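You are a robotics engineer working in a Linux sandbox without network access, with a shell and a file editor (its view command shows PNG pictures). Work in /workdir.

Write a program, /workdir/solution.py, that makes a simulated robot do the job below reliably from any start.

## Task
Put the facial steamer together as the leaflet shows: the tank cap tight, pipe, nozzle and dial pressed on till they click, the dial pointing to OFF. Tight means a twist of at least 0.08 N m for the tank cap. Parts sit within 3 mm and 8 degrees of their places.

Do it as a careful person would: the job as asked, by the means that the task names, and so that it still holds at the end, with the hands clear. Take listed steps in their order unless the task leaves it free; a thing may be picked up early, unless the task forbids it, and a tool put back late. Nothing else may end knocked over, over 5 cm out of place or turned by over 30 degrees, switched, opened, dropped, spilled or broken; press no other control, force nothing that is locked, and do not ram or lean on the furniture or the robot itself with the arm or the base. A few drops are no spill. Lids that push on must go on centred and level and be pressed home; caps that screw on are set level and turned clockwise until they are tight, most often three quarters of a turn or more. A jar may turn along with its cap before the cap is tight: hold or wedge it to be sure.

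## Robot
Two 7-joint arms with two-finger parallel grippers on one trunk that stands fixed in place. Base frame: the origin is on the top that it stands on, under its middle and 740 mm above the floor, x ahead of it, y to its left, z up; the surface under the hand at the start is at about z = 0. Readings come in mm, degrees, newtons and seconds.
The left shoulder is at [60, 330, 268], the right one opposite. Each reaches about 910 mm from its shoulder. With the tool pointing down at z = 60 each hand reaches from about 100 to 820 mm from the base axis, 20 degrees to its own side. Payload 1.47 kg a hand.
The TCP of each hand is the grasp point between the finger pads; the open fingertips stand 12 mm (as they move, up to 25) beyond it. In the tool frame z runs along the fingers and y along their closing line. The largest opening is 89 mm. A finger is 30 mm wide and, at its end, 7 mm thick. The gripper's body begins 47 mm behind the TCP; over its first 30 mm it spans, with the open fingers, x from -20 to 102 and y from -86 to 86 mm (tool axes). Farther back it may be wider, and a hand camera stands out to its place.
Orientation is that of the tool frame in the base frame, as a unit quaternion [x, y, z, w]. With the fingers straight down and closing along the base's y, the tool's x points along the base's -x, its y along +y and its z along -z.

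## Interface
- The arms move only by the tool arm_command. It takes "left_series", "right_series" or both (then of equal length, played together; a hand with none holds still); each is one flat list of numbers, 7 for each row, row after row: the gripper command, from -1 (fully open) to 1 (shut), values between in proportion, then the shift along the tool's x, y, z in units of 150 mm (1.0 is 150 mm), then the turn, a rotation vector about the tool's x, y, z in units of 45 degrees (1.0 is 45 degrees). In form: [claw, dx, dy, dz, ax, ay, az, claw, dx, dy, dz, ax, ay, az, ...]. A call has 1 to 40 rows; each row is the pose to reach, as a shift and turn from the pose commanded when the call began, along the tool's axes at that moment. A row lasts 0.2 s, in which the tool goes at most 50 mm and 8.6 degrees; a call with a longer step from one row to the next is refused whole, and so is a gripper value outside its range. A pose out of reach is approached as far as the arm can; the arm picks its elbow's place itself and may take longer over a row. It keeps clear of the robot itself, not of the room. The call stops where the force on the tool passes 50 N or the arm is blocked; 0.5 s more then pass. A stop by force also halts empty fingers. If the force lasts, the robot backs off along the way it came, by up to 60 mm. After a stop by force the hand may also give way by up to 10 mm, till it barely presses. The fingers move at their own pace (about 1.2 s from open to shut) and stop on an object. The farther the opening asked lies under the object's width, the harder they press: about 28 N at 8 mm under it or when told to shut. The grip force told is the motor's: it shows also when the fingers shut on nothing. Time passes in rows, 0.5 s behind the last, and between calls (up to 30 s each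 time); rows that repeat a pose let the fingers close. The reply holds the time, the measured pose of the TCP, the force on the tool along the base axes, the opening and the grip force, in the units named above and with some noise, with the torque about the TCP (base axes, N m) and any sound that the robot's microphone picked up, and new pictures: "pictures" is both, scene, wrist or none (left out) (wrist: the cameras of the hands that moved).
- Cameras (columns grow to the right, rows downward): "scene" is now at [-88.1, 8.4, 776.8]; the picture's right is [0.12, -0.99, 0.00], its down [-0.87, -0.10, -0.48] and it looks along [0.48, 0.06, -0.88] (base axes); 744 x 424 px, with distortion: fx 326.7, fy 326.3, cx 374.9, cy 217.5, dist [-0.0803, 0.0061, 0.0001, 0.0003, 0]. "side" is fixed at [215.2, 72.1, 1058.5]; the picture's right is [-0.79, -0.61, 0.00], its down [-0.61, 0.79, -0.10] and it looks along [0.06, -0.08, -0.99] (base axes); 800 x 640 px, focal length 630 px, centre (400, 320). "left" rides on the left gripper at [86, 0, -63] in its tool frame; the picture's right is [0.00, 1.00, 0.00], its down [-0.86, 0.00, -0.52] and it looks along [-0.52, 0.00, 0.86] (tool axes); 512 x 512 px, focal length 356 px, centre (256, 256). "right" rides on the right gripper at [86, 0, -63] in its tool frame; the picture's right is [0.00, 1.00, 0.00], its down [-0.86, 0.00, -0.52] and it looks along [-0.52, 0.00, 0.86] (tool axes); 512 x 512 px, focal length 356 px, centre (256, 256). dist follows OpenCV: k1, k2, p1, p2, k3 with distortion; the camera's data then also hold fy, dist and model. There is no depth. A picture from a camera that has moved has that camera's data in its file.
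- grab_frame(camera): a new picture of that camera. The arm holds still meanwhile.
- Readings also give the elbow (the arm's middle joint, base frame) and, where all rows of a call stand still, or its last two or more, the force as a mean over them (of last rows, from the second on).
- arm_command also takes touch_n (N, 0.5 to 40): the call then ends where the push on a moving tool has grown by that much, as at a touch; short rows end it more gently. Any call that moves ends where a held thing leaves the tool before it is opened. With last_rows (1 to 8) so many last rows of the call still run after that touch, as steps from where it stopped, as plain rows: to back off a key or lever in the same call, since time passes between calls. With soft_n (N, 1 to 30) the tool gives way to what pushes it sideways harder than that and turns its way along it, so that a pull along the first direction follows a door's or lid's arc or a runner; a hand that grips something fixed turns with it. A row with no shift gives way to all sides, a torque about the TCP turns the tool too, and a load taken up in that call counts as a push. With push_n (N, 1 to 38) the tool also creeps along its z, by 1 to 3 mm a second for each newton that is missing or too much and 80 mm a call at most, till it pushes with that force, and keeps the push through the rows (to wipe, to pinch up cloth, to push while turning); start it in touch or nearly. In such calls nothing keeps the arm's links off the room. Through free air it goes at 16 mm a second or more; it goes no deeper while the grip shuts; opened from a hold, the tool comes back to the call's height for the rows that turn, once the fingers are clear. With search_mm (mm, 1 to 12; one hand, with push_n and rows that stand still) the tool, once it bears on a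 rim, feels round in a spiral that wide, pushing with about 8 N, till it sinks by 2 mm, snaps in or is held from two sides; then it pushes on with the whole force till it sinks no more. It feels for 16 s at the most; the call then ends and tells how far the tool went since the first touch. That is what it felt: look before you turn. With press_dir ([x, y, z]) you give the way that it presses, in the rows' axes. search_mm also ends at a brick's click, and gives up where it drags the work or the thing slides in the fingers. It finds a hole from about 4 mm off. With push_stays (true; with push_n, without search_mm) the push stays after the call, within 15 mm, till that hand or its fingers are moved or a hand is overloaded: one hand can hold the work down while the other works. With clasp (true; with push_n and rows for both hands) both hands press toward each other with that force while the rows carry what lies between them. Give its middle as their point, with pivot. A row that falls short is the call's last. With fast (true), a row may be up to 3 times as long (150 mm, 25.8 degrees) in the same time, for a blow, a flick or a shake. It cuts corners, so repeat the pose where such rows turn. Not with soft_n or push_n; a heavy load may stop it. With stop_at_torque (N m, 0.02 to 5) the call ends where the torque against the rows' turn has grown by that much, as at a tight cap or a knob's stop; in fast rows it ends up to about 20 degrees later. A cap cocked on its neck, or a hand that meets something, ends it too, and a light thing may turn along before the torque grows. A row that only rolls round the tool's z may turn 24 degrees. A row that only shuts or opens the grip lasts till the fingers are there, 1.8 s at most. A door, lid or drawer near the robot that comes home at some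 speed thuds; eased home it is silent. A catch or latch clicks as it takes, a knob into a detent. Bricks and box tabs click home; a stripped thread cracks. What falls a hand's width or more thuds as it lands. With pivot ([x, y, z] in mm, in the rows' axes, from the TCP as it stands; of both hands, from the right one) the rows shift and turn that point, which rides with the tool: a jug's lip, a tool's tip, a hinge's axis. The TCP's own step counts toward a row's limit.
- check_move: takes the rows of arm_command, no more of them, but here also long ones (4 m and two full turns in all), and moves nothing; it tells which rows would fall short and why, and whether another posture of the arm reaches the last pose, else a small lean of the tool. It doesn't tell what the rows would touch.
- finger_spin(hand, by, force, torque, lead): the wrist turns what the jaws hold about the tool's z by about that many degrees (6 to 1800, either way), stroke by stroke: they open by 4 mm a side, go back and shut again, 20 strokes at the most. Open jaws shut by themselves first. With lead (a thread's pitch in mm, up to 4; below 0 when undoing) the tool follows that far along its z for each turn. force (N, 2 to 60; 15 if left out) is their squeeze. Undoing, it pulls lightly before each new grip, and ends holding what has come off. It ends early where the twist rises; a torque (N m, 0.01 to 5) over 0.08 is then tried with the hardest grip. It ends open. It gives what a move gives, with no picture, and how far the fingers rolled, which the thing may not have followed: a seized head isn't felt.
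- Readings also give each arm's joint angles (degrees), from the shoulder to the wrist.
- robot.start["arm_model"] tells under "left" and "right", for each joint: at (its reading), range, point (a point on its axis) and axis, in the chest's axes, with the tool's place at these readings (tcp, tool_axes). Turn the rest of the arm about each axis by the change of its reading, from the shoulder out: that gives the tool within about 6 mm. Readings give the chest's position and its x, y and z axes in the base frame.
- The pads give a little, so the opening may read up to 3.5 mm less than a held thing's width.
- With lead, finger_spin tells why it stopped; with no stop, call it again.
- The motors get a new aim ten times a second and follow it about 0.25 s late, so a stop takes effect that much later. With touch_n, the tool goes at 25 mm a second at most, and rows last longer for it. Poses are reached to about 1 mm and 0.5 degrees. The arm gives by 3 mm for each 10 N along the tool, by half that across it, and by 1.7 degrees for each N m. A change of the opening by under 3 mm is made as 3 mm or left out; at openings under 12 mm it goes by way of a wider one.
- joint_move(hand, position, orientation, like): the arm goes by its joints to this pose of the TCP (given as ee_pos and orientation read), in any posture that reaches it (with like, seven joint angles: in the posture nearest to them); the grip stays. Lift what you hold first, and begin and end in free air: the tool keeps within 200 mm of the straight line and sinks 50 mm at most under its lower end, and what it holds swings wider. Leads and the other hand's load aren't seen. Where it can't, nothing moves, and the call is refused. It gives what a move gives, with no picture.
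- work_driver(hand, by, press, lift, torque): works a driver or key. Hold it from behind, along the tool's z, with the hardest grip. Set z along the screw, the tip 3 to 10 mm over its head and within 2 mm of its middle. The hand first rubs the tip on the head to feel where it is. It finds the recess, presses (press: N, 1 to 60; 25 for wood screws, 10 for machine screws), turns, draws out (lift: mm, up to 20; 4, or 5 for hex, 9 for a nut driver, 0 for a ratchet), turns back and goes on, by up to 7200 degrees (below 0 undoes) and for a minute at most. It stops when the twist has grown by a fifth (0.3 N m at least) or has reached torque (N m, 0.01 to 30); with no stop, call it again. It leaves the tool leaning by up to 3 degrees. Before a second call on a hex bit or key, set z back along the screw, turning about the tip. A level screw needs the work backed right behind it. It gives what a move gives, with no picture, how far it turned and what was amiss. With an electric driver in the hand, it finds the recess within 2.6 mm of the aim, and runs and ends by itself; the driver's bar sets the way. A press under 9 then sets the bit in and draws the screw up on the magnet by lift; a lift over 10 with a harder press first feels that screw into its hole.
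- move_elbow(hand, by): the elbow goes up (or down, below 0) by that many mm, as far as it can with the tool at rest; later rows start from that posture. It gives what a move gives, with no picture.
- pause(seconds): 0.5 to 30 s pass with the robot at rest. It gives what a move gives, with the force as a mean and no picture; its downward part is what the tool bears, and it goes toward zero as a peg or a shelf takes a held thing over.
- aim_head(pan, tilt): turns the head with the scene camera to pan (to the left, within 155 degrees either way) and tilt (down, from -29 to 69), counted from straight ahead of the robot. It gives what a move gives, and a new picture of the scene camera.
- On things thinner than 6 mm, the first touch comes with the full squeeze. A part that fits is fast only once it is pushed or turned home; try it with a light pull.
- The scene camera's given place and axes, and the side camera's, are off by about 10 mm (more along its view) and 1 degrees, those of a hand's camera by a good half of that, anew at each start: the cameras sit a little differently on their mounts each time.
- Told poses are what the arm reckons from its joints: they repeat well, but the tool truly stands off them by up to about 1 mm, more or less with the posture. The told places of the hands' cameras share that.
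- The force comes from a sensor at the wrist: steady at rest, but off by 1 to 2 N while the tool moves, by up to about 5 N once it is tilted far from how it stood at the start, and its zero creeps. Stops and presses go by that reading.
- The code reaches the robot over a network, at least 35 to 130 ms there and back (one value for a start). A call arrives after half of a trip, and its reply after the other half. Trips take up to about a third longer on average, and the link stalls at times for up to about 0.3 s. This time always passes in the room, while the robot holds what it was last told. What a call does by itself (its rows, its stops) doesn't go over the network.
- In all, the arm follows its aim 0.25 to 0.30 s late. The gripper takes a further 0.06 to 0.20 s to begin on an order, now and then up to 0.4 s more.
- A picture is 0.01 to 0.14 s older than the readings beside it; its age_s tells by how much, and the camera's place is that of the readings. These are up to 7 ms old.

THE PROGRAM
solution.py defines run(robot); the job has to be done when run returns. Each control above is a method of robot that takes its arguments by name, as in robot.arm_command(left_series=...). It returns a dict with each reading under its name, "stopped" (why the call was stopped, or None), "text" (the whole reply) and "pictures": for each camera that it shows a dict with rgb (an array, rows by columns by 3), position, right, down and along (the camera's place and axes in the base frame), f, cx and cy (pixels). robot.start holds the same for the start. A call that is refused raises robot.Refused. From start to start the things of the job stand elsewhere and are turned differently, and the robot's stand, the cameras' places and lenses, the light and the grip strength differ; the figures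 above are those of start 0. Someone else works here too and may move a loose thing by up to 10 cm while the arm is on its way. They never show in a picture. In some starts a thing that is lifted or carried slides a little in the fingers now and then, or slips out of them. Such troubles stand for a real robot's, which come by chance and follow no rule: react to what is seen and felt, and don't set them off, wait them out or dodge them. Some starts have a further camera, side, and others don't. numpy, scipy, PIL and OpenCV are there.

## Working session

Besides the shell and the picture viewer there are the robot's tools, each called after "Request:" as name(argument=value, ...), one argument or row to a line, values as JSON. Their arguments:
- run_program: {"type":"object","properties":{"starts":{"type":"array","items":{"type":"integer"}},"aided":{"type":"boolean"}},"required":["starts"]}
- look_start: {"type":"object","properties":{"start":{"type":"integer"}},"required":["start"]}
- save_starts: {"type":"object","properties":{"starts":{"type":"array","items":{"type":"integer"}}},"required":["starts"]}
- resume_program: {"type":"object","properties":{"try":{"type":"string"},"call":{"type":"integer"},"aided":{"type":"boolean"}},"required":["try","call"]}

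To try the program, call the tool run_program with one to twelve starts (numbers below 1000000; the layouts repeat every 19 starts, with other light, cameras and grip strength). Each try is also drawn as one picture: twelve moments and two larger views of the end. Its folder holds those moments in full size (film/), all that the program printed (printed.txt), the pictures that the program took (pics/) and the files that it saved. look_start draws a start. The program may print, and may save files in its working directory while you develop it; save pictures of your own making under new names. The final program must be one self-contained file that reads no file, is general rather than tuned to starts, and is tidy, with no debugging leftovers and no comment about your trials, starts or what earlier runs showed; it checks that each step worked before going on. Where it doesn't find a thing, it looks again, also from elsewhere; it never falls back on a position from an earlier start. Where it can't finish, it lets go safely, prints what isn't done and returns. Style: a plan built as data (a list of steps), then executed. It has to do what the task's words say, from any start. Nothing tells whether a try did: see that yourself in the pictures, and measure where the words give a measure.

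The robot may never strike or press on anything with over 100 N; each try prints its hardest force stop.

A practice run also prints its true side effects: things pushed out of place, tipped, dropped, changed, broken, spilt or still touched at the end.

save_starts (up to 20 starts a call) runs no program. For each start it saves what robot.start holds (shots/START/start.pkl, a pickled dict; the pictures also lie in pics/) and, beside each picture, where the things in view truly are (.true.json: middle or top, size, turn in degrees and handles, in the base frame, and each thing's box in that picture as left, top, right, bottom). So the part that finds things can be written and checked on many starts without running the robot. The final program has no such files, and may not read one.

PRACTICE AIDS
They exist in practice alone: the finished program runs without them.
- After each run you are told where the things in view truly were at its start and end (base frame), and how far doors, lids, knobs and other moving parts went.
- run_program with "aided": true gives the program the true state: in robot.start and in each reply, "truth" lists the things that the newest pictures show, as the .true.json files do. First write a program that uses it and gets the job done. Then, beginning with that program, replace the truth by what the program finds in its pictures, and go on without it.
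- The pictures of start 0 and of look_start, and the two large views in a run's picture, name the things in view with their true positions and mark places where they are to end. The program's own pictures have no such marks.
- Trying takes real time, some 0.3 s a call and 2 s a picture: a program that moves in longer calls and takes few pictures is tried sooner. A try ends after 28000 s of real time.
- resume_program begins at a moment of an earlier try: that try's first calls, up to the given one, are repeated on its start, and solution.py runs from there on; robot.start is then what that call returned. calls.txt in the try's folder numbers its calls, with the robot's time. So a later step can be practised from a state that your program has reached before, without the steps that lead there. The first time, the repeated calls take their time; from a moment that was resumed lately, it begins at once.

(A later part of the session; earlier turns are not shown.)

```bash
cd /workdir && sed -n 320,356p runs/069_start317/calls.txt | cut -c1-260; ls runs/069_start317; cat src/b_things.py
```

```text
320 494.3 s arm_command
321 496.2 s arm_command
322 498.2 s arm_command
323 499.4 s arm_command
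324 499.6 s check_move
325 501.2 s arm_command
326 502.6 s move_elbow
327 505.6 s arm_command
328 506.8 s move_elbow
329 507.6 s arm_command
330 510.3 s arm_command
331 511.1 s arm_command
332 513.5 s arm_command
333 516.6 s arm_command
334 518.6 s arm_command
335 520.6 s arm_command
336 522.5 s arm_command
337 523.5 s arm_command
338 524.2 s arm_command
339 525.9 s check_move
340 527.7 s arm_command
341 528.7 s arm_command
342 529.9 s arm_command
343 531.8 s arm_command
344 533.8 s arm_command
345 535.8 s arm_command
346 537.8 s arm_command
347 539.8 s arm_command
348 541.8 s arm_command
349 543.8 s arm_command
350 544.8 s arm_command
351 548.4 s pause
352 549.1 s check_move
353 549.2 s check_move
354 550.2 s arm_command
355 551.2 s arm_command
356 552.0 s arm_command
calls.txt
film
film.png
pics
printed.txt
solution.py


# ----------------------------------------------------------------------------
# The things of the job. Each has its origin under its middle, on its own axis.
# ----------------------------------------------------------------------------

@dataclass(frozen=True, eq=False)
class Thing:
    name: str
    model: list
    radius: float           # of the circle round its footprint
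    height: float
    period: float = 0.0     # the turn after which it looks the same; 0 for a round thing
    grain: float = 1.5      # how finely a picture has to be scanned for it
    width: float = 0.0      # between the fingers
    flank: tuple = ()       # the heights between which it is that wide
    grip: float = 0.0       # the height of the fingertips on it when it is set on
    yaws: tuple = tuple(range(0, 360, 15))  # of the hand on it
    hollow: float = 0.0     # the opening with which the fingertips press on its top
    falls: tuple = ((90, 0), (180, 0))      # tilt and roll of the ways it can rest after a fall, on its side first
    reversible: bool = False                # whether its ends are alike
    clarity: float = 1.0                    # how plain its edges are; less for a thing that can be seen through

    @cached_property
    def skin(self):
        return skin_of(self.model, 3.0)

    @property
    def tints(self):
        return {solid.tint for solid, _ in self.model}

    @property
    def middle(self):
        return UP * self.height / 2

    def top(self, where):
        return apply(where, self.skin)[:, 2].max()

    def upended(self, where):
        return where @ pose(2 * self.middle, (180, 0, 0))

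    def lookalikes(self, where):
        """The poses that may be taken for this one: end for end, and with either end propped up on something."""
        middle, across = apply(where, self.middle), heading(bearing(where[:, 2]) + 90)
        poses = [where] if self.reversible else [where, self.upended(where)]
        return poses + [pose(middle + 4 * UP, across * angle) @ pose(-middle) @ level
                        for level in poses if lies(level) for angle in (-15, 15)]

    def resting(self, tilt=0.0, roll=0.0):
        """Its pose on a floor at height zero, with its middle over the origin."""
        rest = tipped(tilt) @ pose(-self.middle, (0, 0, roll))
        return raised(rest, -apply(rest, self.skin)[:, 2].min())


def ring(outer, inner, low, high, tint, at, bevel=2.0):
    return turned([(outer, low), (outer, high), (inner + bevel, high), (inner, high - bevel), (inner, low)],
                  tint, pose(at))


def peg(radius, height, tint):
    return turned([(0, 0), (radius - 1, 0), (radius, 1), (radius, height - 1), (radius - 1, height), (0, height)], tint)


TRAY_FLOOR = 4.0
DECK = 45.0
WELL, SOCKET, SHAFT = (-42, 22, 0), (44, 22, 0), (0, -37, 0)

TRAY = Thing("tray", block((-119, -89, 2), (119, 89, 13), tint="grey", trust=0.2), 150, 14, period=180, grain=8)
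TRAY_SOLIDS = block((-120, -90, 0), (120, 90, TRAY_FLOOR)) + [wall for side in (-1, 1) for wall in (
    block((-120, side * 85, 0), (120, side * 90, 14)) + block((side * 115, -90, 0), (side * 120, 90, 14)))]
BODY = Thing("body",
             block((-85, -62.5, 0), (85, 62.5, DECK), tint="white", trust=0.1)
             + ring(31.5, 26.4, DECK, 63, "pink", WELL)
             + ring(11.5, 8.3, DECK, 53, "dark", WELL, bevel=1.5)
             + ring(21, 15.3, DECK, 62, "pink", SOCKET)
             + turned([(3, DECK), (3, 56), (0, 56)], "white", pose(SHAFT), trust=0.3),
             106, 63, period=360, grain=3)
LEAFLET = Thing("leaflet", placed(block((-210, 0, 0), (210, 2, 297), tint="white", trust=0.1),
                                  pose((0, -92, 0), (-27, 0, 0))), 230, 265, period=360, grain=6)
FILTER = Thing("filter", peg(8, 30, "dark"),
               8, 30, width=16, flank=(2, 28), grip=19.5, falls=((90, 0),), reversible=True)
TANK = Thing("tank",
             turned([(12, 0), (26, 0), (26, 76), (14, 85), (14, 96.8), (13, 98), (0, 98)], "blue"),
             26, 98, grain=2, width=52, flank=(5, 72), grip=50, falls=((90, 0),), clarity=0.85)
CAP = Thing("cap",
            turned([(0, 14), (14.5, 14), (14.5, 0), (18, 0), (18, 16), (17, 17), (0, 17)], "white"),
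            18, 17, width=36, flank=(1, 16), grip=5.5)
PIPE = Thing("pipe",
             turned([(10, 0), (15, 0), (15, 99), (14, 100), (11.5, 100), (10, 98.5), (10, 0)], "white")
             + turned([(15, 82), (20, 82), (20, 86), (15, 86)], "pink"),
             20, 100, grain=2, width=30, flank=(5, 78), grip=87, hollow=14, falls=((86.5, 0), (180, 0)))
BASKET = Thing("basket",
               turned([(0, 0), (8.8, 0), (9.8, 1), (9.8, 18.2), (14.5, 18.2), (14.5, 28), (7.6, 28), (6, 26.4), (6, 3),
                       (0, 3)], "green"),
               14.5, 28, width=29, flank=(18, 28), grip=19.5, falls=((75, 0), (180, 0)))
WICK = Thing("wick", peg(5.8, 37, "yellow"),
             6, 37, width=12, flank=(2, 35), grip=26.5, falls=((90, 0),), reversible=True)
NOZZLE = Thing("nozzle",
               turned([(15.3, 0), (20, 0), (20, 50.3), (18.5, 56.5), (14.1, 62), (7.5, 65.5), (0, 66.5)], "pink",
                      smooth=True)
               + turned([(10.9, 0), (14.6, 34.8), (0, 34.8)], "pink", pose((0, 0, 47.5), (68, 0, 0))),
               20, 66, period=360, grain=2, width=40, flank=(2, 50), grip=25, yaws=(90, 270),
               falls=((90, 10), (90, 170)))
DIAL = Thing("dial",
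             turned([(0, 11), (3.3, 11), (3.3, 0), (12, 0), (12, 16), (11, 17), (0, 17)], "pink"),
             12, 17, width=24, flank=(1, 16), grip=3, yaws=tuple(np.arange(0, 360, 7.5)))
PARTS = [TANK, NOZZLE, PIPE, BASKET, DIAL, WICK, FILTER, CAP]  # the most telling looks first


LEANS = (0, -8, 8, -15, 15, -22, 22, -30, 30, -38, 38, -46, 46, -54, 54)
STROKE = 125.0  # the wrist's angle at either end of a stroke on the cap


@dataclass(frozen=True)
class Seat:
    """Where a part belongs on the body."""
    spot: tuple
    foot: float             # the height of its underside when it is home
    mouth: float            # the height at which it begins to enter
    onto: tuple = ()        # the parts that it goes on, in or over
    push: float = 8.0       # the push with which it is set on
    clicks: bool = False
    aimed: bool = False     # whether it has to point the way that the body does
    leans: tuple = LEANS    # those that the hand may have when it sets the part on
    wrist: float = 0.0      # the angle that the wrist had best have then

    def pose(self, foot=None):
        return upright(*self.spot[:2], self.foot if foot is None else foot)


SEATS = {
    FILTER: Seat(WELL, 45, 53, push=14),
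    TANK: Seat(WELL, 45, 63, (FILTER,)),
    CAP: Seat(WELL, 130, 143, (TANK,), leans=(0,), wrist=STROKE),
    PIPE: Seat(SOCKET, 45, 62, clicks=True),
    BASKET: Seat(SOCKET, 127, 145, (PIPE,)),
    WICK: Seat(SOCKET, 130, 155, (PIPE, BASKET)),
    NOZZLE: Seat(SOCKET, 131, 145, (PIPE, BASKET, WICK), push=14, clicks=True, aimed=True),
    DIAL: Seat(SHAFT, 45, 54, clicks=True, aimed=True),
}


# ----------------------------------------------------------------------------
# The gripper, in the tool frame, and its poses on a part, in the part's frame.
# A hand that leans by more than zero has its camera on the upper side.
# ----------------------------------------------------------------------------

FULL_OPENING = 88.8
FINGER_ROOM = 13.0          # how much wider than a part the fingers open to take it
TIGHT_ROOM = 4.0            # or to take it out of a corner
RELEASE = 9.0               # or to let it go
SQUEEZE = 10.0              # how much narrower than a part they are told to shut
PAD_HALF_WIDTH, PAD_LENGTH = 15.0, 30.0
HAND_BODY = (block((-27, -52, -44), (27, 52, -80))
             + block((-38, -54, -80), (38, 54, -200))
             + block((-56, -18, -82), (-38, 18, -118))
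             + block((-50, -50, -200), (50, 50, -295))
             + block((70, -24, -56), (108, 24, -100))
             + block((38, -15, -95), (100, 15, -130)))


def fingertip(opening):
    """How far the fingertips stand beyond the TCP."""
    return float(np.interp(opening, (0, 12, 24, 36, 52, 70, 89), (24.4, 25.3, 25.2, 24.6, 22.7, 18.5, 12.3)))


def lowest_fingertip(tool, opening):
    """The height of the fingertips' lower end with the tool at this pose."""
    return apply(tool, [(side * PAD_HALF_WIDTH, 0, fingertip(opening)) for side in (-1, 1)])[:, 2].min()


def fingers(opening):
    tip, inner, half = fingertip(opening), opening / 2, PAD_HALF_WIDTH
    return [box for side in (-1, 1) for box in (
        block((-half, side * inner, tip), (half, side * (inner + 7), tip - 12))
        + block((-half, side * inner, tip - 12), (half, side * (inner + 13), tip - 55))
        + block((-11, side * (inner + 5), tip - 30), (11, side * (inner + 30), tip - 55))
        + block((-11, side * inner, tip - 55), (11, side * (0.7 * inner + 54), tip - 100)))]


@cache
def hand_skin(opening):
    return np.vstack([skin_of(fingers(opening), 4.0), skin_of(HAND_BODY, 9.0)])


def touching(height, yaw, lean, opening, aside):
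    """The lower end of the fingertips at this height, and this far to the side of the part's axis."""
    side = 1 if lean >= 0 else -1
    return (spun(yaw) @ pose((side * aside, 0, height)) @ tipped(180 + lean)
            @ pose((side * PAD_HALF_WIDTH, 0, -fingertip(opening))))


def straddling(height, yaw, lean, opening):
    """The pads on either side of the axis. The more the hand leans, the nearer the axis is to their corner."""
    aside = min(PAD_HALF_WIDTH, 3 / max(abs(math.tan(math.radians(lean))), 0.01))
    return touching(height, yaw, lean, opening, aside)


def gripping(part, yaw, lean):
    """The grip with which a part is set on."""
    return straddling(part.grip, yaw, lean, part.width)


def pressing(part, yaw, lean):
    """The fingertips on the middle of a part's top."""
    return touching(part.height, yaw, lean, part.hollow, 1.5 if lean else PAD_HALF_WIDTH)


def fits(part, grip):
    """Whether no more of a part than its flank is in the hand's way."""
    skin = apply(inverse(grip), part.skin)
    return not any(box.contains(skin).any() for box, _ in fingers(part.width + 2) + HAND_BODY)


def purchase(part, grip):
    """The length of a part's flank that lies between the pads."""
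    tip = fingertip(part.width)
    pads = Box((-PAD_HALF_WIDTH, -1, tip), (PAD_HALF_WIDTH, 1, tip - PAD_LENGTH))
    return int(pads.contains(apply(inverse(grip), UP * np.arange(*part.flank)[:, None])).sum())


def off_floor(grip, opening, rest, clearance):
    """The grip, drawn back so far that the fingertips clear the floor on which the part has this rest."""
    return inverse(rest) @ raised(rest @ grip, max(clearance - lowest_fingertip(rest @ grip, opening), 0))
```

```bash
cd /workdir && cat src/d_hand.py src/g_take.py
```

```text
# ----------------------------------------------------------------------------
# A hand
# ----------------------------------------------------------------------------

class Trouble(Exception):
    """Something went otherwise than planned."""


class FellShort(Trouble):
    """An arm did not get to a pose."""


POINTING_DOWN = tipped(180)
CAMERA = np.array([86.0, 0.0, -63.0])   # roughly, in the tool frame; enough to aim it
SHOULDER_HEIGHT, WRIST_LENGTH, WRIST_OFFSET = 268.0, 247.0, 76.0
UPPER_ARM, FOREARM = 298.0, 351.0
WRIST_LIMIT = 165.0
FOLDED, STRETCHED = 106.0, 640.0        # the least and the greatest way from shoulder to wrist
ROW_SHIFT, ROW_TURN = 40.0, 8.0
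GIVE_DOWN, GIVE_ASIDE, BEND = 0.5, 0.3, 0.22  # mm for each newton: along a push, across it, and outward under it


def yaw_of(tool):
    return bearing(tool[:, 1]) - 90.0


def wrist_of(tool):
    return apply(tool, -UP * WRIST_LENGTH)


@dataclass(eq=False)
class Load:
    """A part in the fingers."""
    part: Thing
    pose: np.ndarray    # in the tool frame
    width: float
    rest: np.ndarray    # how it would be put down


class Hand:
    def __init__(self, robot, side):
        self.robot, self.side = robot, side
        self.outward = 1 if side == "left" else -1
        self.base = np.array([60.0, 330.0 * self.outward, 0.0])
        self.mount = None       # the camera's pose on the wrist
        self.white = 1.0        # the camera's colour cast
        self.calibrated = False
        self.load = None
        self.clicked = False    # whether a click was heard since it last took something
        self.blocked = []       # the wrist's places in poses that the arm did not get to or could not press in
        self.read(robot.start)
        self.aim, self.opening = self.tool, self.width  # as last commanded

    def read(self, reply):
        side = self.side
        turn = Rotation.from_quat(reply[f"{side}_orientation"]).as_rotvec(degrees=True)
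        self.tool = pose(reply[f"{side}_ee_pos"], turn)
        self.elbow = np.array(reply[f"{side}_elbow"], float)
        self.force = np.array(reply.get(f"{side}_mean force", reply[f"{side}_force"]), float)
        self.torque = np.array(reply[f"{side}_ft_torque"], float)
        self.width = reply[f"{side}_width"]
        self.joints = reply[f"{side}_joint angles"]
        self.stopped = reply.get("stopped")
        self.clicked |= any(line.startswith("heard") and ("snap" in line or "click" in line)
                            for line in reply.get("text", "").splitlines())

    # The shape of the arm

    def polar(self, tool):
        """A pose as bearing and distance from the arm's base, height, wrist angle and lean."""
        offset = tool[:3, 3] - self.base
        lean = turn_of(inverse(spun(yaw_of(tool)) @ POINTING_DOWN) @ tool)
        return np.array([bearing(offset), math.hypot(*offset[:2]), offset[2], self.wrist_angle(tool), *lean])

    def from_polar(self, angle, radius, height, wrist=0.0, *lean):
        spot = self.base + heading(angle) * radius + UP * height
        return upright(*spot, angle + 180 + wrist) @ POINTING_DOWN @ pose(turn=lean or (0, 0, 0))

    def wrist_angle(self, tool):
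        """Zero with the camera on the side away from the arm's base, in the middle of the wrist's range."""
        return wrap(yaw_of(tool) - bearing(tool[:3, 3] - self.base) - 180)

    def facing(self, where):
        """How a thing is turned, counted from the line from the arm's base to it."""
        return bearing(where[:, 0]) - bearing(where[:3, 3] - self.base)

    def stretch(self, tool):
        """How far the wrist is from the shoulder at this pose."""
        x, y, z = apply(inverse(tool), self.base + UP * SHOULDER_HEIGHT)
        return math.hypot(math.hypot(x, y) - WRIST_OFFSET, z + WRIST_LENGTH)

    def kink(self, tool):
        """The angle at this pose between the tool and the line from the raised elbow to the wrist."""
        way = wrist_of(tool) - self.base - UP * SHOULDER_HEIGHT
        length = np.linalg.norm(way)
        corner = math.acos(np.clip((length ** 2 + FOREARM ** 2 - UPPER_ARM ** 2) / (2 * length * FOREARM), -1, 1))
        slope = math.degrees(math.asin(way[2] / length) - corner)
        return tilt_of(inverse(spun(bearing(way)) @ tipped(90 - slope)) @ tool)

    def twisted(self):
        """Whether steep poses have wound the shoulder up or flipped the wrist."""
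        return abs(self.joints[0]) > 165 or abs(self.joints[2]) > 160 or abs(self.joints[4]) > 120

    def limbs(self):
        """The arm as lines, each with the radius that it fills round it."""
        shoulder = self.base + UP * SHOULDER_HEIGHT
        camera, wrist = apply(self.tool, CAMERA), wrist_of(self.tool)
        return [(self.base, shoulder, 70), (shoulder, self.elbow, 80), (self.elbow, wrist, 80),
                (wrist, self.tool[:3, 3], 70), (wrist, camera, 50)]

    def route(self, start, goal, rows=1):
        """Poses on an arc round the arm's base, along which the wrist stays within its range."""
        first = self.polar(start)
        if start is self.aim:
            last_joint = self.joints[-1] * self.outward
            first[3] = last_joint + wrap(first[3] - last_joint)
        change = self.polar(goal) - first
        if abs(wrap(change[3])) < 10:
            change[3] = wrap(change[3])
        length = math.hypot(math.radians(change[0]) * (first[1] + max(change[1], 0)), *change[1:3])
        angle = abs(change[0] + change[3]) + np.linalg.norm(change[4:])
        count = math.ceil(max(length / ROW_SHIFT, angle / ROW_TURN, 1) / rows)
        return [self.from_polar(*(first + change * (k + 1) / count)) for k in range(count)]

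    def overlooking(self, point, height, wrist):
        """The pose at this height from which the camera sees a point, clear of the fingers and what they hold."""
        yaw = bearing(point - self.base) + 180 + wrist
        back = (height - CAMERA[2] - point[2]) * (0.2 if self.load else 0.55) - CAMERA[0]
        return upright(*(point - heading(yaw) * back)[:2], height, yaw) @ POINTING_DOWN

    def hang(self):
        """How far the hand or its load may reach below the TCP."""
        if self.load is None:
            return 35.0
        return max(35.0, np.linalg.norm(apply(self.load.pose, self.load.part.skin), axis=1).max())

    def carried(self):
        """The pose of its load."""
        return self.tool @ self.load.pose

    # Moves

    def series(self, poses):
        """Rows through these poses. Their turn runs on past half a circle, without a jump."""
        claw, turn, rows = np.clip(1 - 2 * self.opening / FULL_OPENING, -1, 1), np.zeros(3), []
        for step in (inverse(self.aim) @ where for where in poses):
            least = turn_of(step)
            axis = least / (np.linalg.norm(least) + 1e-9)
            turn = least + 360 * round((turn - least) @ axis / 360) * axis
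            rows += [claw, *step[:3, 3] / 150, *turn / 45]
        return {f"{self.side}_series": [float(value) for value in rows]}

    def path(self, stops, rows=1):
        """Poses along the routes from stop to stop, so many rows apart."""
        return [where for start, goal in zip((self.aim, *stops), stops) for where in self.route(start, goal, rows)]

    def reaches(self, path):
        try:
            return "fall short" not in self.robot.check_move(**self.series(path))["text"]
        except self.robot.Refused:
            return False

    def play(self, poses, **options):
        """Runs rows through these poses, and keeps track of the commanded pose, which the robot does not tell."""
        reply = self.robot.arm_command(**self.series(poses), **options)
        self.read(reply)
        goal = poses[-1]
        if "push_n" in options:
            self.aim = raised(goal, self.tool[2, 3] - GIVE_DOWN * self.force[2] - goal[2, 3])
        elif goal is not self.aim:
            on_goal = alike(goal, self.tool, 1.5, 1.5) and not self.stopped
            self.aim = shifted(goal, 0.3 * (self.tool - goal)[:3, 3]) if on_goal else self.tool
        if self.load and abs(self.width - self.load.width) > 4:
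            name = self.load.part.name
            self.let_go()
            raise Trouble(f"the {name} left the fingers")
        return reply

    def rest(self, seconds):
        """Waits in free air, and takes the pose that the hand then has for the commanded one."""
        self.read(self.robot.pause(seconds=seconds))
        self.aim = self.tool

    def raise_elbow(self):
        """Long moves swing the elbow aside and wear the joints' range away; this takes it back up."""
        across = heading(bearing(wrist_of(self.tool) - self.base) + 90)
        if abs((self.elbow - self.base) @ across) > 60:
            self.read(self.robot.move_elbow(hand=self.side, by=300))

    def untwist(self):
        """Takes the joints back to their plain posture. The tool swings on the way, so it has to be in free air."""
        angle, _, _, wrist, *_ = self.polar(self.tool)
        self.read(self.robot.joint_move(
            hand=self.side, position=self.tool[:3, 3].tolist(),
            orientation=Rotation.from_matrix(self.tool[:3, :3]).as_quat().tolist(),
            like=[float(-angle * self.outward), 0, 0, 120, 0, 70, float(wrist * self.outward)]))
        self.aim, self.blocked = self.tool, []

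    def move(self, goal, within=3.0):
        for _ in range(3):
            poses = self.route(self.aim, goal) + [goal]
            for first in range(0, len(poses), 20):
                self.play(poses[first:first + 20])
                if self.stopped:
                    raise Trouble(f"the {self.side} hand was stopped on its way")
                if self.aim is self.tool:   # off its course
                    break
            if len(poses) > 3:
                self.raise_elbow()
            if alike(goal, self.tool, within, 1.5):
                return
        if not alike(goal, self.tool, max(within, 3), 2):
            self.blocked.append(wrist_of(goal))
            raise FellShort(f"the {self.side} hand fell short")

    def unfold(self):
        """Tips the wrist away from the shoulder, as an arm that is folded to its end may not get straight up."""
        for _ in range(6):
            if self.stretch(self.tool) < FOLDED + 15:
                steps = [raised(self.aim, 5) @ pose(turn=4 * heading(angle)) for angle in range(0, 360, 30)]
                self.play([max(steps, key=self.stretch)] * 2, touch_n=10)

    def rise(self, height):
        """Goes straight up. Where the arm does not get on, it goes outward if it is folded, and else inward."""
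        for _ in range(5):
            with suppress(FellShort):
                if self.tool[2, 3] < height - 3:
                    self.move(raised(self.tool, height - self.tool[2, 3]), within=12)
                return
            outward = heading(bearing(self.tool[:3, 3] - self.base))
            self.play([shifted(self.aim, outward * (10 if self.joints[3] > 150 else -10))] * 2, touch_n=10)
        raise FellShort(f"the {self.side} hand does not get up")

    def feel(self, drop, force=4.0, shift=1.5):
        """Goes straight down by at most drop, or up if that is below 0; tells whether a touch ended it."""
        count = int(np.clip(math.ceil(abs(drop) / shift), 1, 40))
        self.play([raised(self.aim, -drop * (k + 1) / count) for k in range(count)], touch_n=force)
        return bool(self.stopped)

    def lower(self, goal, within=3.0):
        """Lines up over a goal, and comes down on it so gently that a thing in the way is felt."""
        drop = max(self.aim[2, 3] - goal[2, 3], 0)
        if not alike(raised(goal, drop), self.tool, 0.7, 0.7):
            self.move(raised(goal, drop))
        if self.feel(self.aim[2, 3] - goal[2, 3], force=7, shift=5) and self.tool[2, 3] > goal[2, 3] + 2:
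            raise Trouble(f"the {self.side} hand met something on its way down")
        if not alike(goal, self.tool, within, 1.5):
            self.move(goal, within)

    def set_opening(self, opening):
        self.opening = opening
        self.play([self.aim] * 3)

    def let_go(self):
        self.load = None
        self.set_opening(min(self.width + RELEASE, FULL_OPENING))

    def push(self, force, line=None):
        """Presses straight down. The arm bends outward under the load; given a pose, it is kept over that."""
        aside = np.zeros(3)
        if line is not None and self.force[2] > 3:
            outward = heading(bearing(self.tool[:3, 3] - self.base))
            aside = (line - self.tool)[:3, 3] + GIVE_ASIDE * self.force - BEND * (force - self.force[2]) * outward
        poses = [shifted(self.aim, aside * LEVEL * min((k + 1) / 3, 1)) for k in range(7)]
        self.play(poses, push_n=force, press_dir=[float(value) for value in -UP @ self.aim[:3, :3]])
        if "blocked" in (self.stopped or "") and not self.clicked:
            self.blocked.append(wrist_of(self.tool))
            raise Trouble(f"the {self.side} arm cannot press as it stands")

    def look(self):
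        picture = self.play([self.aim], pictures="wrist")["pictures"][self.side]
        self.wrist = told_camera(picture)
        self.wrist[:3, 3] = self.tool[:3, 3]
        if self.mount is None:
            self.mount = inverse(self.wrist) @ told_camera(picture)
        own = placed(fingers(self.width), self.tool)
        if self.load:
            own += placed(self.load.part.model, self.carried())
        return View(picture, self.wrist @ self.mount, self.white, own)


# ----------------------------------------------------------------------------
# Making room at the body
# ----------------------------------------------------------------------------

EASE = 16.5                 # the most that a grip on the dial should cost at its seat
SLIDE, SWIVEL = 42.0, 24.0  # so little that the body is still in its place
SHIFTS = {0: 0.0, SLIDE: 1.0, 2 * SLIDE: 12.0}  # each with its cost; the long one is a last resort
RIM_WIDTH = 63.0


def awkwardness(bench, body):
    """What the best grip on the dial would cost at its seat, were the body at this pose with all else on it."""
    trial, home = copy(bench), body @ SEATS[DIAL].pose()
    trial.body, trial.loose, trial.mounted = body, {}, {part: seat.pose() for part, seat in SEATS.items()}
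    options = ranked([(cost, (cost, grip)) for cost, grip in seat_grips(trial, DIAL)], 6)
    return next((cost for cost, grip in options if trial.can_reach(home @ grip)), math.inf)


def roomier(bench):
    """A free pose of the body at which the dial is easier to set on; None if none is needed or there is none."""
    options = [(awkwardness(bench, bench.body), None)]
    if options[0][0] <= EASE:
        return None
    stood, relief = on_table(bench.body) if bench.stood is None else bench.stood, Relief(bench.scene(BODY))
    for (shift, effort), swivel in product(SHIFTS.items(), (0, -SWIVEL, SWIVEL)):
        for angle in range(-90, 91, 30) if shift else [0]:
            goal = shifted(stood @ spun(swivel), shift * heading(angle))
            if relief.room(apply(raised(goal, 2), BODY.skin)) > 4:
                options.append((effort + abs(swivel) / SWIVEL + awkwardness(bench, goal), goal))
    return min(options, key=lambda option: option[0])[1]


def drag_body(bench, goal):
    """Draws the body toward a pose by the rim of its well; it may lag, as the rim turns a little between the pads."""
    hand = bench.hand
    before, after = (Approach(bench, hand_skin(RIM_WIDTH + FINGER_ROOM), without=gone) for gone in ([], [BODY]))
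    grips = [pose(WELL) @ straddling(DECK + 4, yaw, 0, RIM_WIDTH) for yaw in range(0, 360, 15)]
    tool = before.cheapest([(after.cost(goal @ grip), bench.body @ grip) for grip in grips])
    if tool is None:
        return
    grip, hand.opening = inverse(bench.body) @ tool, RIM_WIDTH + FINGER_ROOM
    bench.fly(tool)
    if not see_body(bench, hand.look()):
        raise Trouble("the body has been moved")
    hand.lower(on_table(bench.body) @ grip)
    bench.stood = on_table(bench.body) if bench.stood is None else bench.stood
    hand.set_opening(RIM_WIDTH - SQUEEZE)
    if abs(hand.width - RIM_WIDTH) < 4:
        hand.play(hand.route(hand.aim, goal @ grip), touch_n=15)
    bench.body = on_table(hand.tool @ inverse(grip))
    hand.let_go()
    hand.move(raised(hand.tool, 90))
    see_body(bench, hand.look())


def make_room(bench, _):
    """Slides the body a little if the robot stands so near that the dial could hardly be set on."""
    next(bench.hands_for(bench.loose.get(DIAL, bench.body)[:3, 3], bench.body[:3, 3]), None)
    goal = roomier(bench)
    for _ in range(4):
        if goal is not None and not alike(bench.body, goal, 6, 4):
            drag_body(bench, goal)


# ----------------------------------------------------------------------------
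# Picking a part up and putting it down
# ----------------------------------------------------------------------------

PINCH_LEANS = (0, -15, 15, -30, 30, -37, 37, -45, 45, 53, 60)
SPOTS = [(x, y, 0) for x in range(-130, 71, 40) for y in range(-360, 361, 40)]  # to put a part on; from the body
NEAREST = 125.0  # no part is put down nearer to the robot


def seat_approach(bench, part):
    seat = SEATS[part]
    return Approach(bench, hand_skin(part.width + RELEASE), seat.wrist, (part, *seat.onto))


def seated(bench, part, grip):
    """The tool's poses with which a part in this grip is home, each behind its cost."""
    home = bench.body @ SEATS[part].pose()
    if SEATS[part].aimed:
        return [(abs(spin), home @ spun(spin) @ grip) for spin in (0, -2, 2)]
    return [(0, home @ spun(spin) @ grip) for spin in part.yaws]


def seat_grips(bench, part):
    """The grips with which the hand at work has room to set a part on its seat, each behind its cost."""
    seat, setting, options = SEATS[part], seat_approach(bench, part), []
    home = bench.body @ seat.pose()
    for lean in seat.leans:
        grips = [gripping(part, yaw, lean) for yaw in part.yaws]
        costs = [max(setting.cost(home @ spun(spin) @ grip) for spin in ((-4, 4) if seat.aimed else (0,)))
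                 for grip in grips]
        options += zip(costs if seat.aimed else [min(costs)] * len(grips), grips)
    return [(cost, grip) for cost, grip in options if cost < math.inf and fits(part, grip)]


def come_over(bench, part, grip, opening):
    """Brings the open hand close over a loose part; tells whether all round it stands where it was thought to."""
    hand = bench.hand
    hand.opening = opening
    bench.fly(bench.loose[part] @ grip)
    if track_round(bench, hand.look(), part):
        goal = bench.loose[part] @ grip
        hand.lower(raised(goal, part.top(bench.loose[part]) + 18 - lowest_fingertip(goal, opening)))
        if track_round(bench, hand.look(), part):
            return True
    view = part in bench.loose and bench.overlook(bench.loose[part][:3, 3], 200)
    if view:
        track_round(bench, view, part)
    return False


def pick(bench, part, grip, girth, rest, room):
    """Grips a loose part, unless things round it have moved; tells whether it did."""
    if not come_over(bench, part, grip, girth + room):
        return False
    hand, where = bench.hand, bench.loose.pop(part)
    hand.lower(where @ grip)
    hand.set_opening(girth - SQUEEZE)
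    if abs(hand.width - girth) > 3:
        hand.let_go()
        raise Trouble(f"the fingers did not close on the {part.name}")
    held = inverse(hand.tool) @ where
    held[1, 3] -= apply(held, part.middle)[1]   # the jaws have centred it
    hand.load, hand.clicked = Load(part, held, hand.width, rest), False
    if not bench.in_seat(part, where) and hand.feel(-15, force=10, shift=5):
        hand.let_go()
        raise Trouble(f"the {part.name} sticks fast")
    return True


def see_held(hand, view):
    """Looks how the load has slid or swung between the pads; tells whether it is seen to have kept its bearing."""
    part, where = hand.load.part, hand.carried()
    slid = [raised(where, -slide) for slide in np.arange(0, part.height - part.grip, 0.75)]
    support = [Match(view, part.model, guess, reach=2.0).support() for guess in slid]
    if max(support) > max(FAINT, max(support[:3]) + 0.12):
        where = slid[np.argmax(support)]

    def fit(guess):
        return refine([view], part.model, guess, [], (2, 0.5, 2, 0, 4, 0), 5, spun(yaw_of(hand.tool)))

    found = fit(where)
    if found.support < SURE:
        pads = hand.tool @ pose((0, 0, fingertip(hand.width) - 6))
        guesses = [pads @ pose((aside, 0, 0), (0, swing, 0)) @ inverse(pads) @ guess
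                   for guess, swing, aside in product(slid[::5], range(-60, 61, 10), range(-10, 11, 5))]
        guesses = ranked([(-Match(view, part.model, guess, reach=5).clearness(), guess) for guess in guesses], 6)
        found = best(map(fit, guesses), found.support + 0.15, 0) or found
    swung = found.support > SURE and angle_between(where, found.pose) > 7
    drop = where[2, 3] - found.pose[2, 3]
    where = found.pose if swung else raised(where, -drop * (drop > 5))
    marked = read_mark(view, where) if part is DIAL else None
    hand.load.pose = inverse(hand.tool) @ (where if marked is None else marked)
    return found.support > FAINT and not swung


def pinches(part, where, goal):
    """Grips across a part as it rests, each with its cost and the rest in which it puts the part down at goal tilt."""
    tilt, up, options = tilt_of(where), where[2, :3], []
    for sign, lean, height, clearance in product((1, -1), PINCH_LEANS, np.linspace(*part.flank, 5), (2, 12)):
        before, after = part.resting(sign * tilt), part.resting(sign * goal)
        grip = pose(UP * height) @ tipped(180 + lean - sign * tilt) @ pose((0, 0, 8 - fingertip(part.width)))
        grip = off_floor(off_floor(grip, part.width, before, clearance), part.width, after, 2)
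        if (min(PINCH_LEANS) <= lean + sign * (goal - tilt) <= max(PINCH_LEANS)
                and apply(after @ grip, hand_skin(part.width + FINGER_ROOM))[:, 2].min() > 1):
            for yaw in [bearing(-sign * up)] if lies(where) else range(0, 360, 30):
                pinch = spun(yaw) @ grip
                length = purchase(part, pinch)
                if length >= 4 and fits(part, pinch):
                    options.append((30 / length + abs(height / part.height - 0.5), pinch, after @ spun(-yaw)))
    return options


def raising(part, where):
    """The pinches that turn a fallen part a quarter turn nearer to upright."""
    return [] if stands(where) else pinches(part, where, 0 if lies(where) else 90)


def end_pinches(part, where):
    """Grips on the ends of a short part that lies, in the same form."""
    rest = part.resting(tilt_of(where), 180 - bearing(where[2, :3]))
    return [(0, inverse(rest) @ straddling(2, yaw, lean, part.height), rest)
            for yaw, lean in product((90, 270), (0, -20, 20, -40, 40)) if lies(where) and part.height < 40]


def next_grips(bench, part, rest):
    """The grips in which a part that is left in this rest would have to be taken; none if any will do."""
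    if not stands(rest):
        return ranked([(cost, grip) for cost, grip, _ in raising(part, rest)], 16)
    needed = ranked(seat_grips(bench, part), 12) if SEATS[part].aimed else []
    return [grip for grip in needed if bench.can_reach(bench.body @ SEATS[part].pose() @ grip)]


def landing(bench, part, grip, girth, rest):
    """The tool's pose with which a part in this grip rests free, handy for what is next; None if none is in reach."""
    here = bench.loose.get(part, bench.hand.tool)[:3, 3] * LEVEL
    obstacles = skin_of(bench.scene(part), 12.0)
    obstacles = obstacles[obstacles[:, 2] > TRAY_FLOOR + 3]
    lifted = apply(inverse(rest @ grip) @ raised(rest, 3), part.skin)
    putting = Approach(bench, np.vstack([hand_skin(girth + RELEASE), lifted]), without=[part])
    taking = Approach(bench, hand_skin(part.width + FINGER_ROOM), without=[part])
    spots, places = bench.body[:3, 3] * LEVEL + SPOTS, []
    for spot in bench.grounded(np.vstack([here, spots[spots[:, 0] > NEAREST]])):
        clearance = (np.linalg.norm((obstacles - spot) * LEVEL, axis=1) - 0.3 * obstacles[:, 2]).min()
        for yaw in range(0, 360, 30) if clearance > part.radius else ():
            where = upright(*spot, yaw) @ rest
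            cost = 400 / (clearance + 10) + span(spot, here) / 80 + putting.cost(where @ grip)
            places.append((cost, (cost, where)))
    for later in (next_grips(bench, part, rest), [grip]):
        options = [(cost + taking.cost(where @ other), (where, other))
                   for cost, where in ranked(places, 200) for other in later]
        for where, other in ranked(options, 30):
            if putting.in_reach(where @ grip) and taking.in_reach(where @ other):
                return where @ grip
    return None


def put_down(bench):
    """Sets the load down on a free spot, by touch, and looks how it rests there."""
    hand, load = bench.hand, bench.hand.load
    see_held(hand, hand.look())
    goal = landing(bench, load.part, inverse(load.pose), load.width, load.rest)
    if goal is None:
        raise Trouble(f"there is no room to put the {load.part.name} down")
    bench.fly(goal)
    hand.lower(raised(goal, 40))
    hand.feel(44, force=2.5)
    hand.let_go()
    hand.move(hand.tool @ pose((0, 0, -20)))
    bench.loose[load.part] = goal @ load.pose
    bench.lift()
    if not study(bench, load.part, [goal @ load.pose]):
        del bench.loose[load.part]


def rearrange(bench, part):
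    """Puts a loose part down anew: a quarter turn nearer to upright if that can be done, or else at a handier place."""
    where = bench.loose[part]
    tilt = part.falls[0][0] if lies(where) else tilt_of(where)
    poses = [where, part.upended(where)] if part.reversible and lies(where) else [where]
    ways = [(taken_as, part.width, raising(part, taken_as)) for taken_as in poses]
    ways += [(where, part.width, pinches(part, where, tilt)), (where, part.height, end_pinches(part, where))]
    for room, (taken_as, girth, grips) in product((FINGER_ROOM, TIGHT_ROOM), ways):
        for _ in bench.hands_for(where[:3, 3]) if grips else ():
            taking = Approach(bench, hand_skin(girth + room), without=[part])
            options = [(own + taking.cost(taken_as @ grip), (grip, rest)) for own, grip, rest in grips]
            reached = (option for option in ranked(options, 40) if taking.in_reach(taken_as @ option[0]))
            for grip, rest in islice(reached, 4):
                if landing(bench, part, grip, girth, rest) is not None:
                    bench.loose[part] = taken_as
                    if pick(bench, part, grip, girth, rest, room):
                        put_down(bench)
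                    return
    if not study(bench, part, [where]):
        del bench.loose[part]
    raise Trouble(f"no hand can take the {part.name}")


def choose_grip(bench, part):
    """A grip with which a hand can both take a standing part and set it on its seat; None if there is none."""
    where, home = bench.loose[part], bench.body @ SEATS[part].pose()
    for _ in bench.hands_for(where[:3, 3], home[:3, 3], home[:3, 3]):
        taking = Approach(bench, hand_skin(part.width + FINGER_ROOM), without=[part])
        setting = seat_approach(bench, part)
        options = [(cost + taking.cost(where @ grip), grip) for cost, grip in seat_grips(bench, part)]
        for grip in ranked(options, 80):
            if setting.cheapest(seated(bench, part, grip)) is not None and taking.in_reach(where @ grip):
                return grip
    return None


def take(bench, part):
    """Takes a part in a grip with which it can be set on; finds it, stands it up or moves it first if need be."""
    for _ in range(8):
        if bench.hand.load:
            return
        if part not in bench.loose:
            hunt(bench, part)
        grip = choose_grip(bench, part) if stands(bench.loose[part]) else None
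        if grip is None:
            rearrange(bench, part)
        elif pick(bench, part, grip, part.width, ORIGIN, FINGER_ROOM):
            return
    raise Trouble(f"the {part.name} cannot be taken as it is needed")
```

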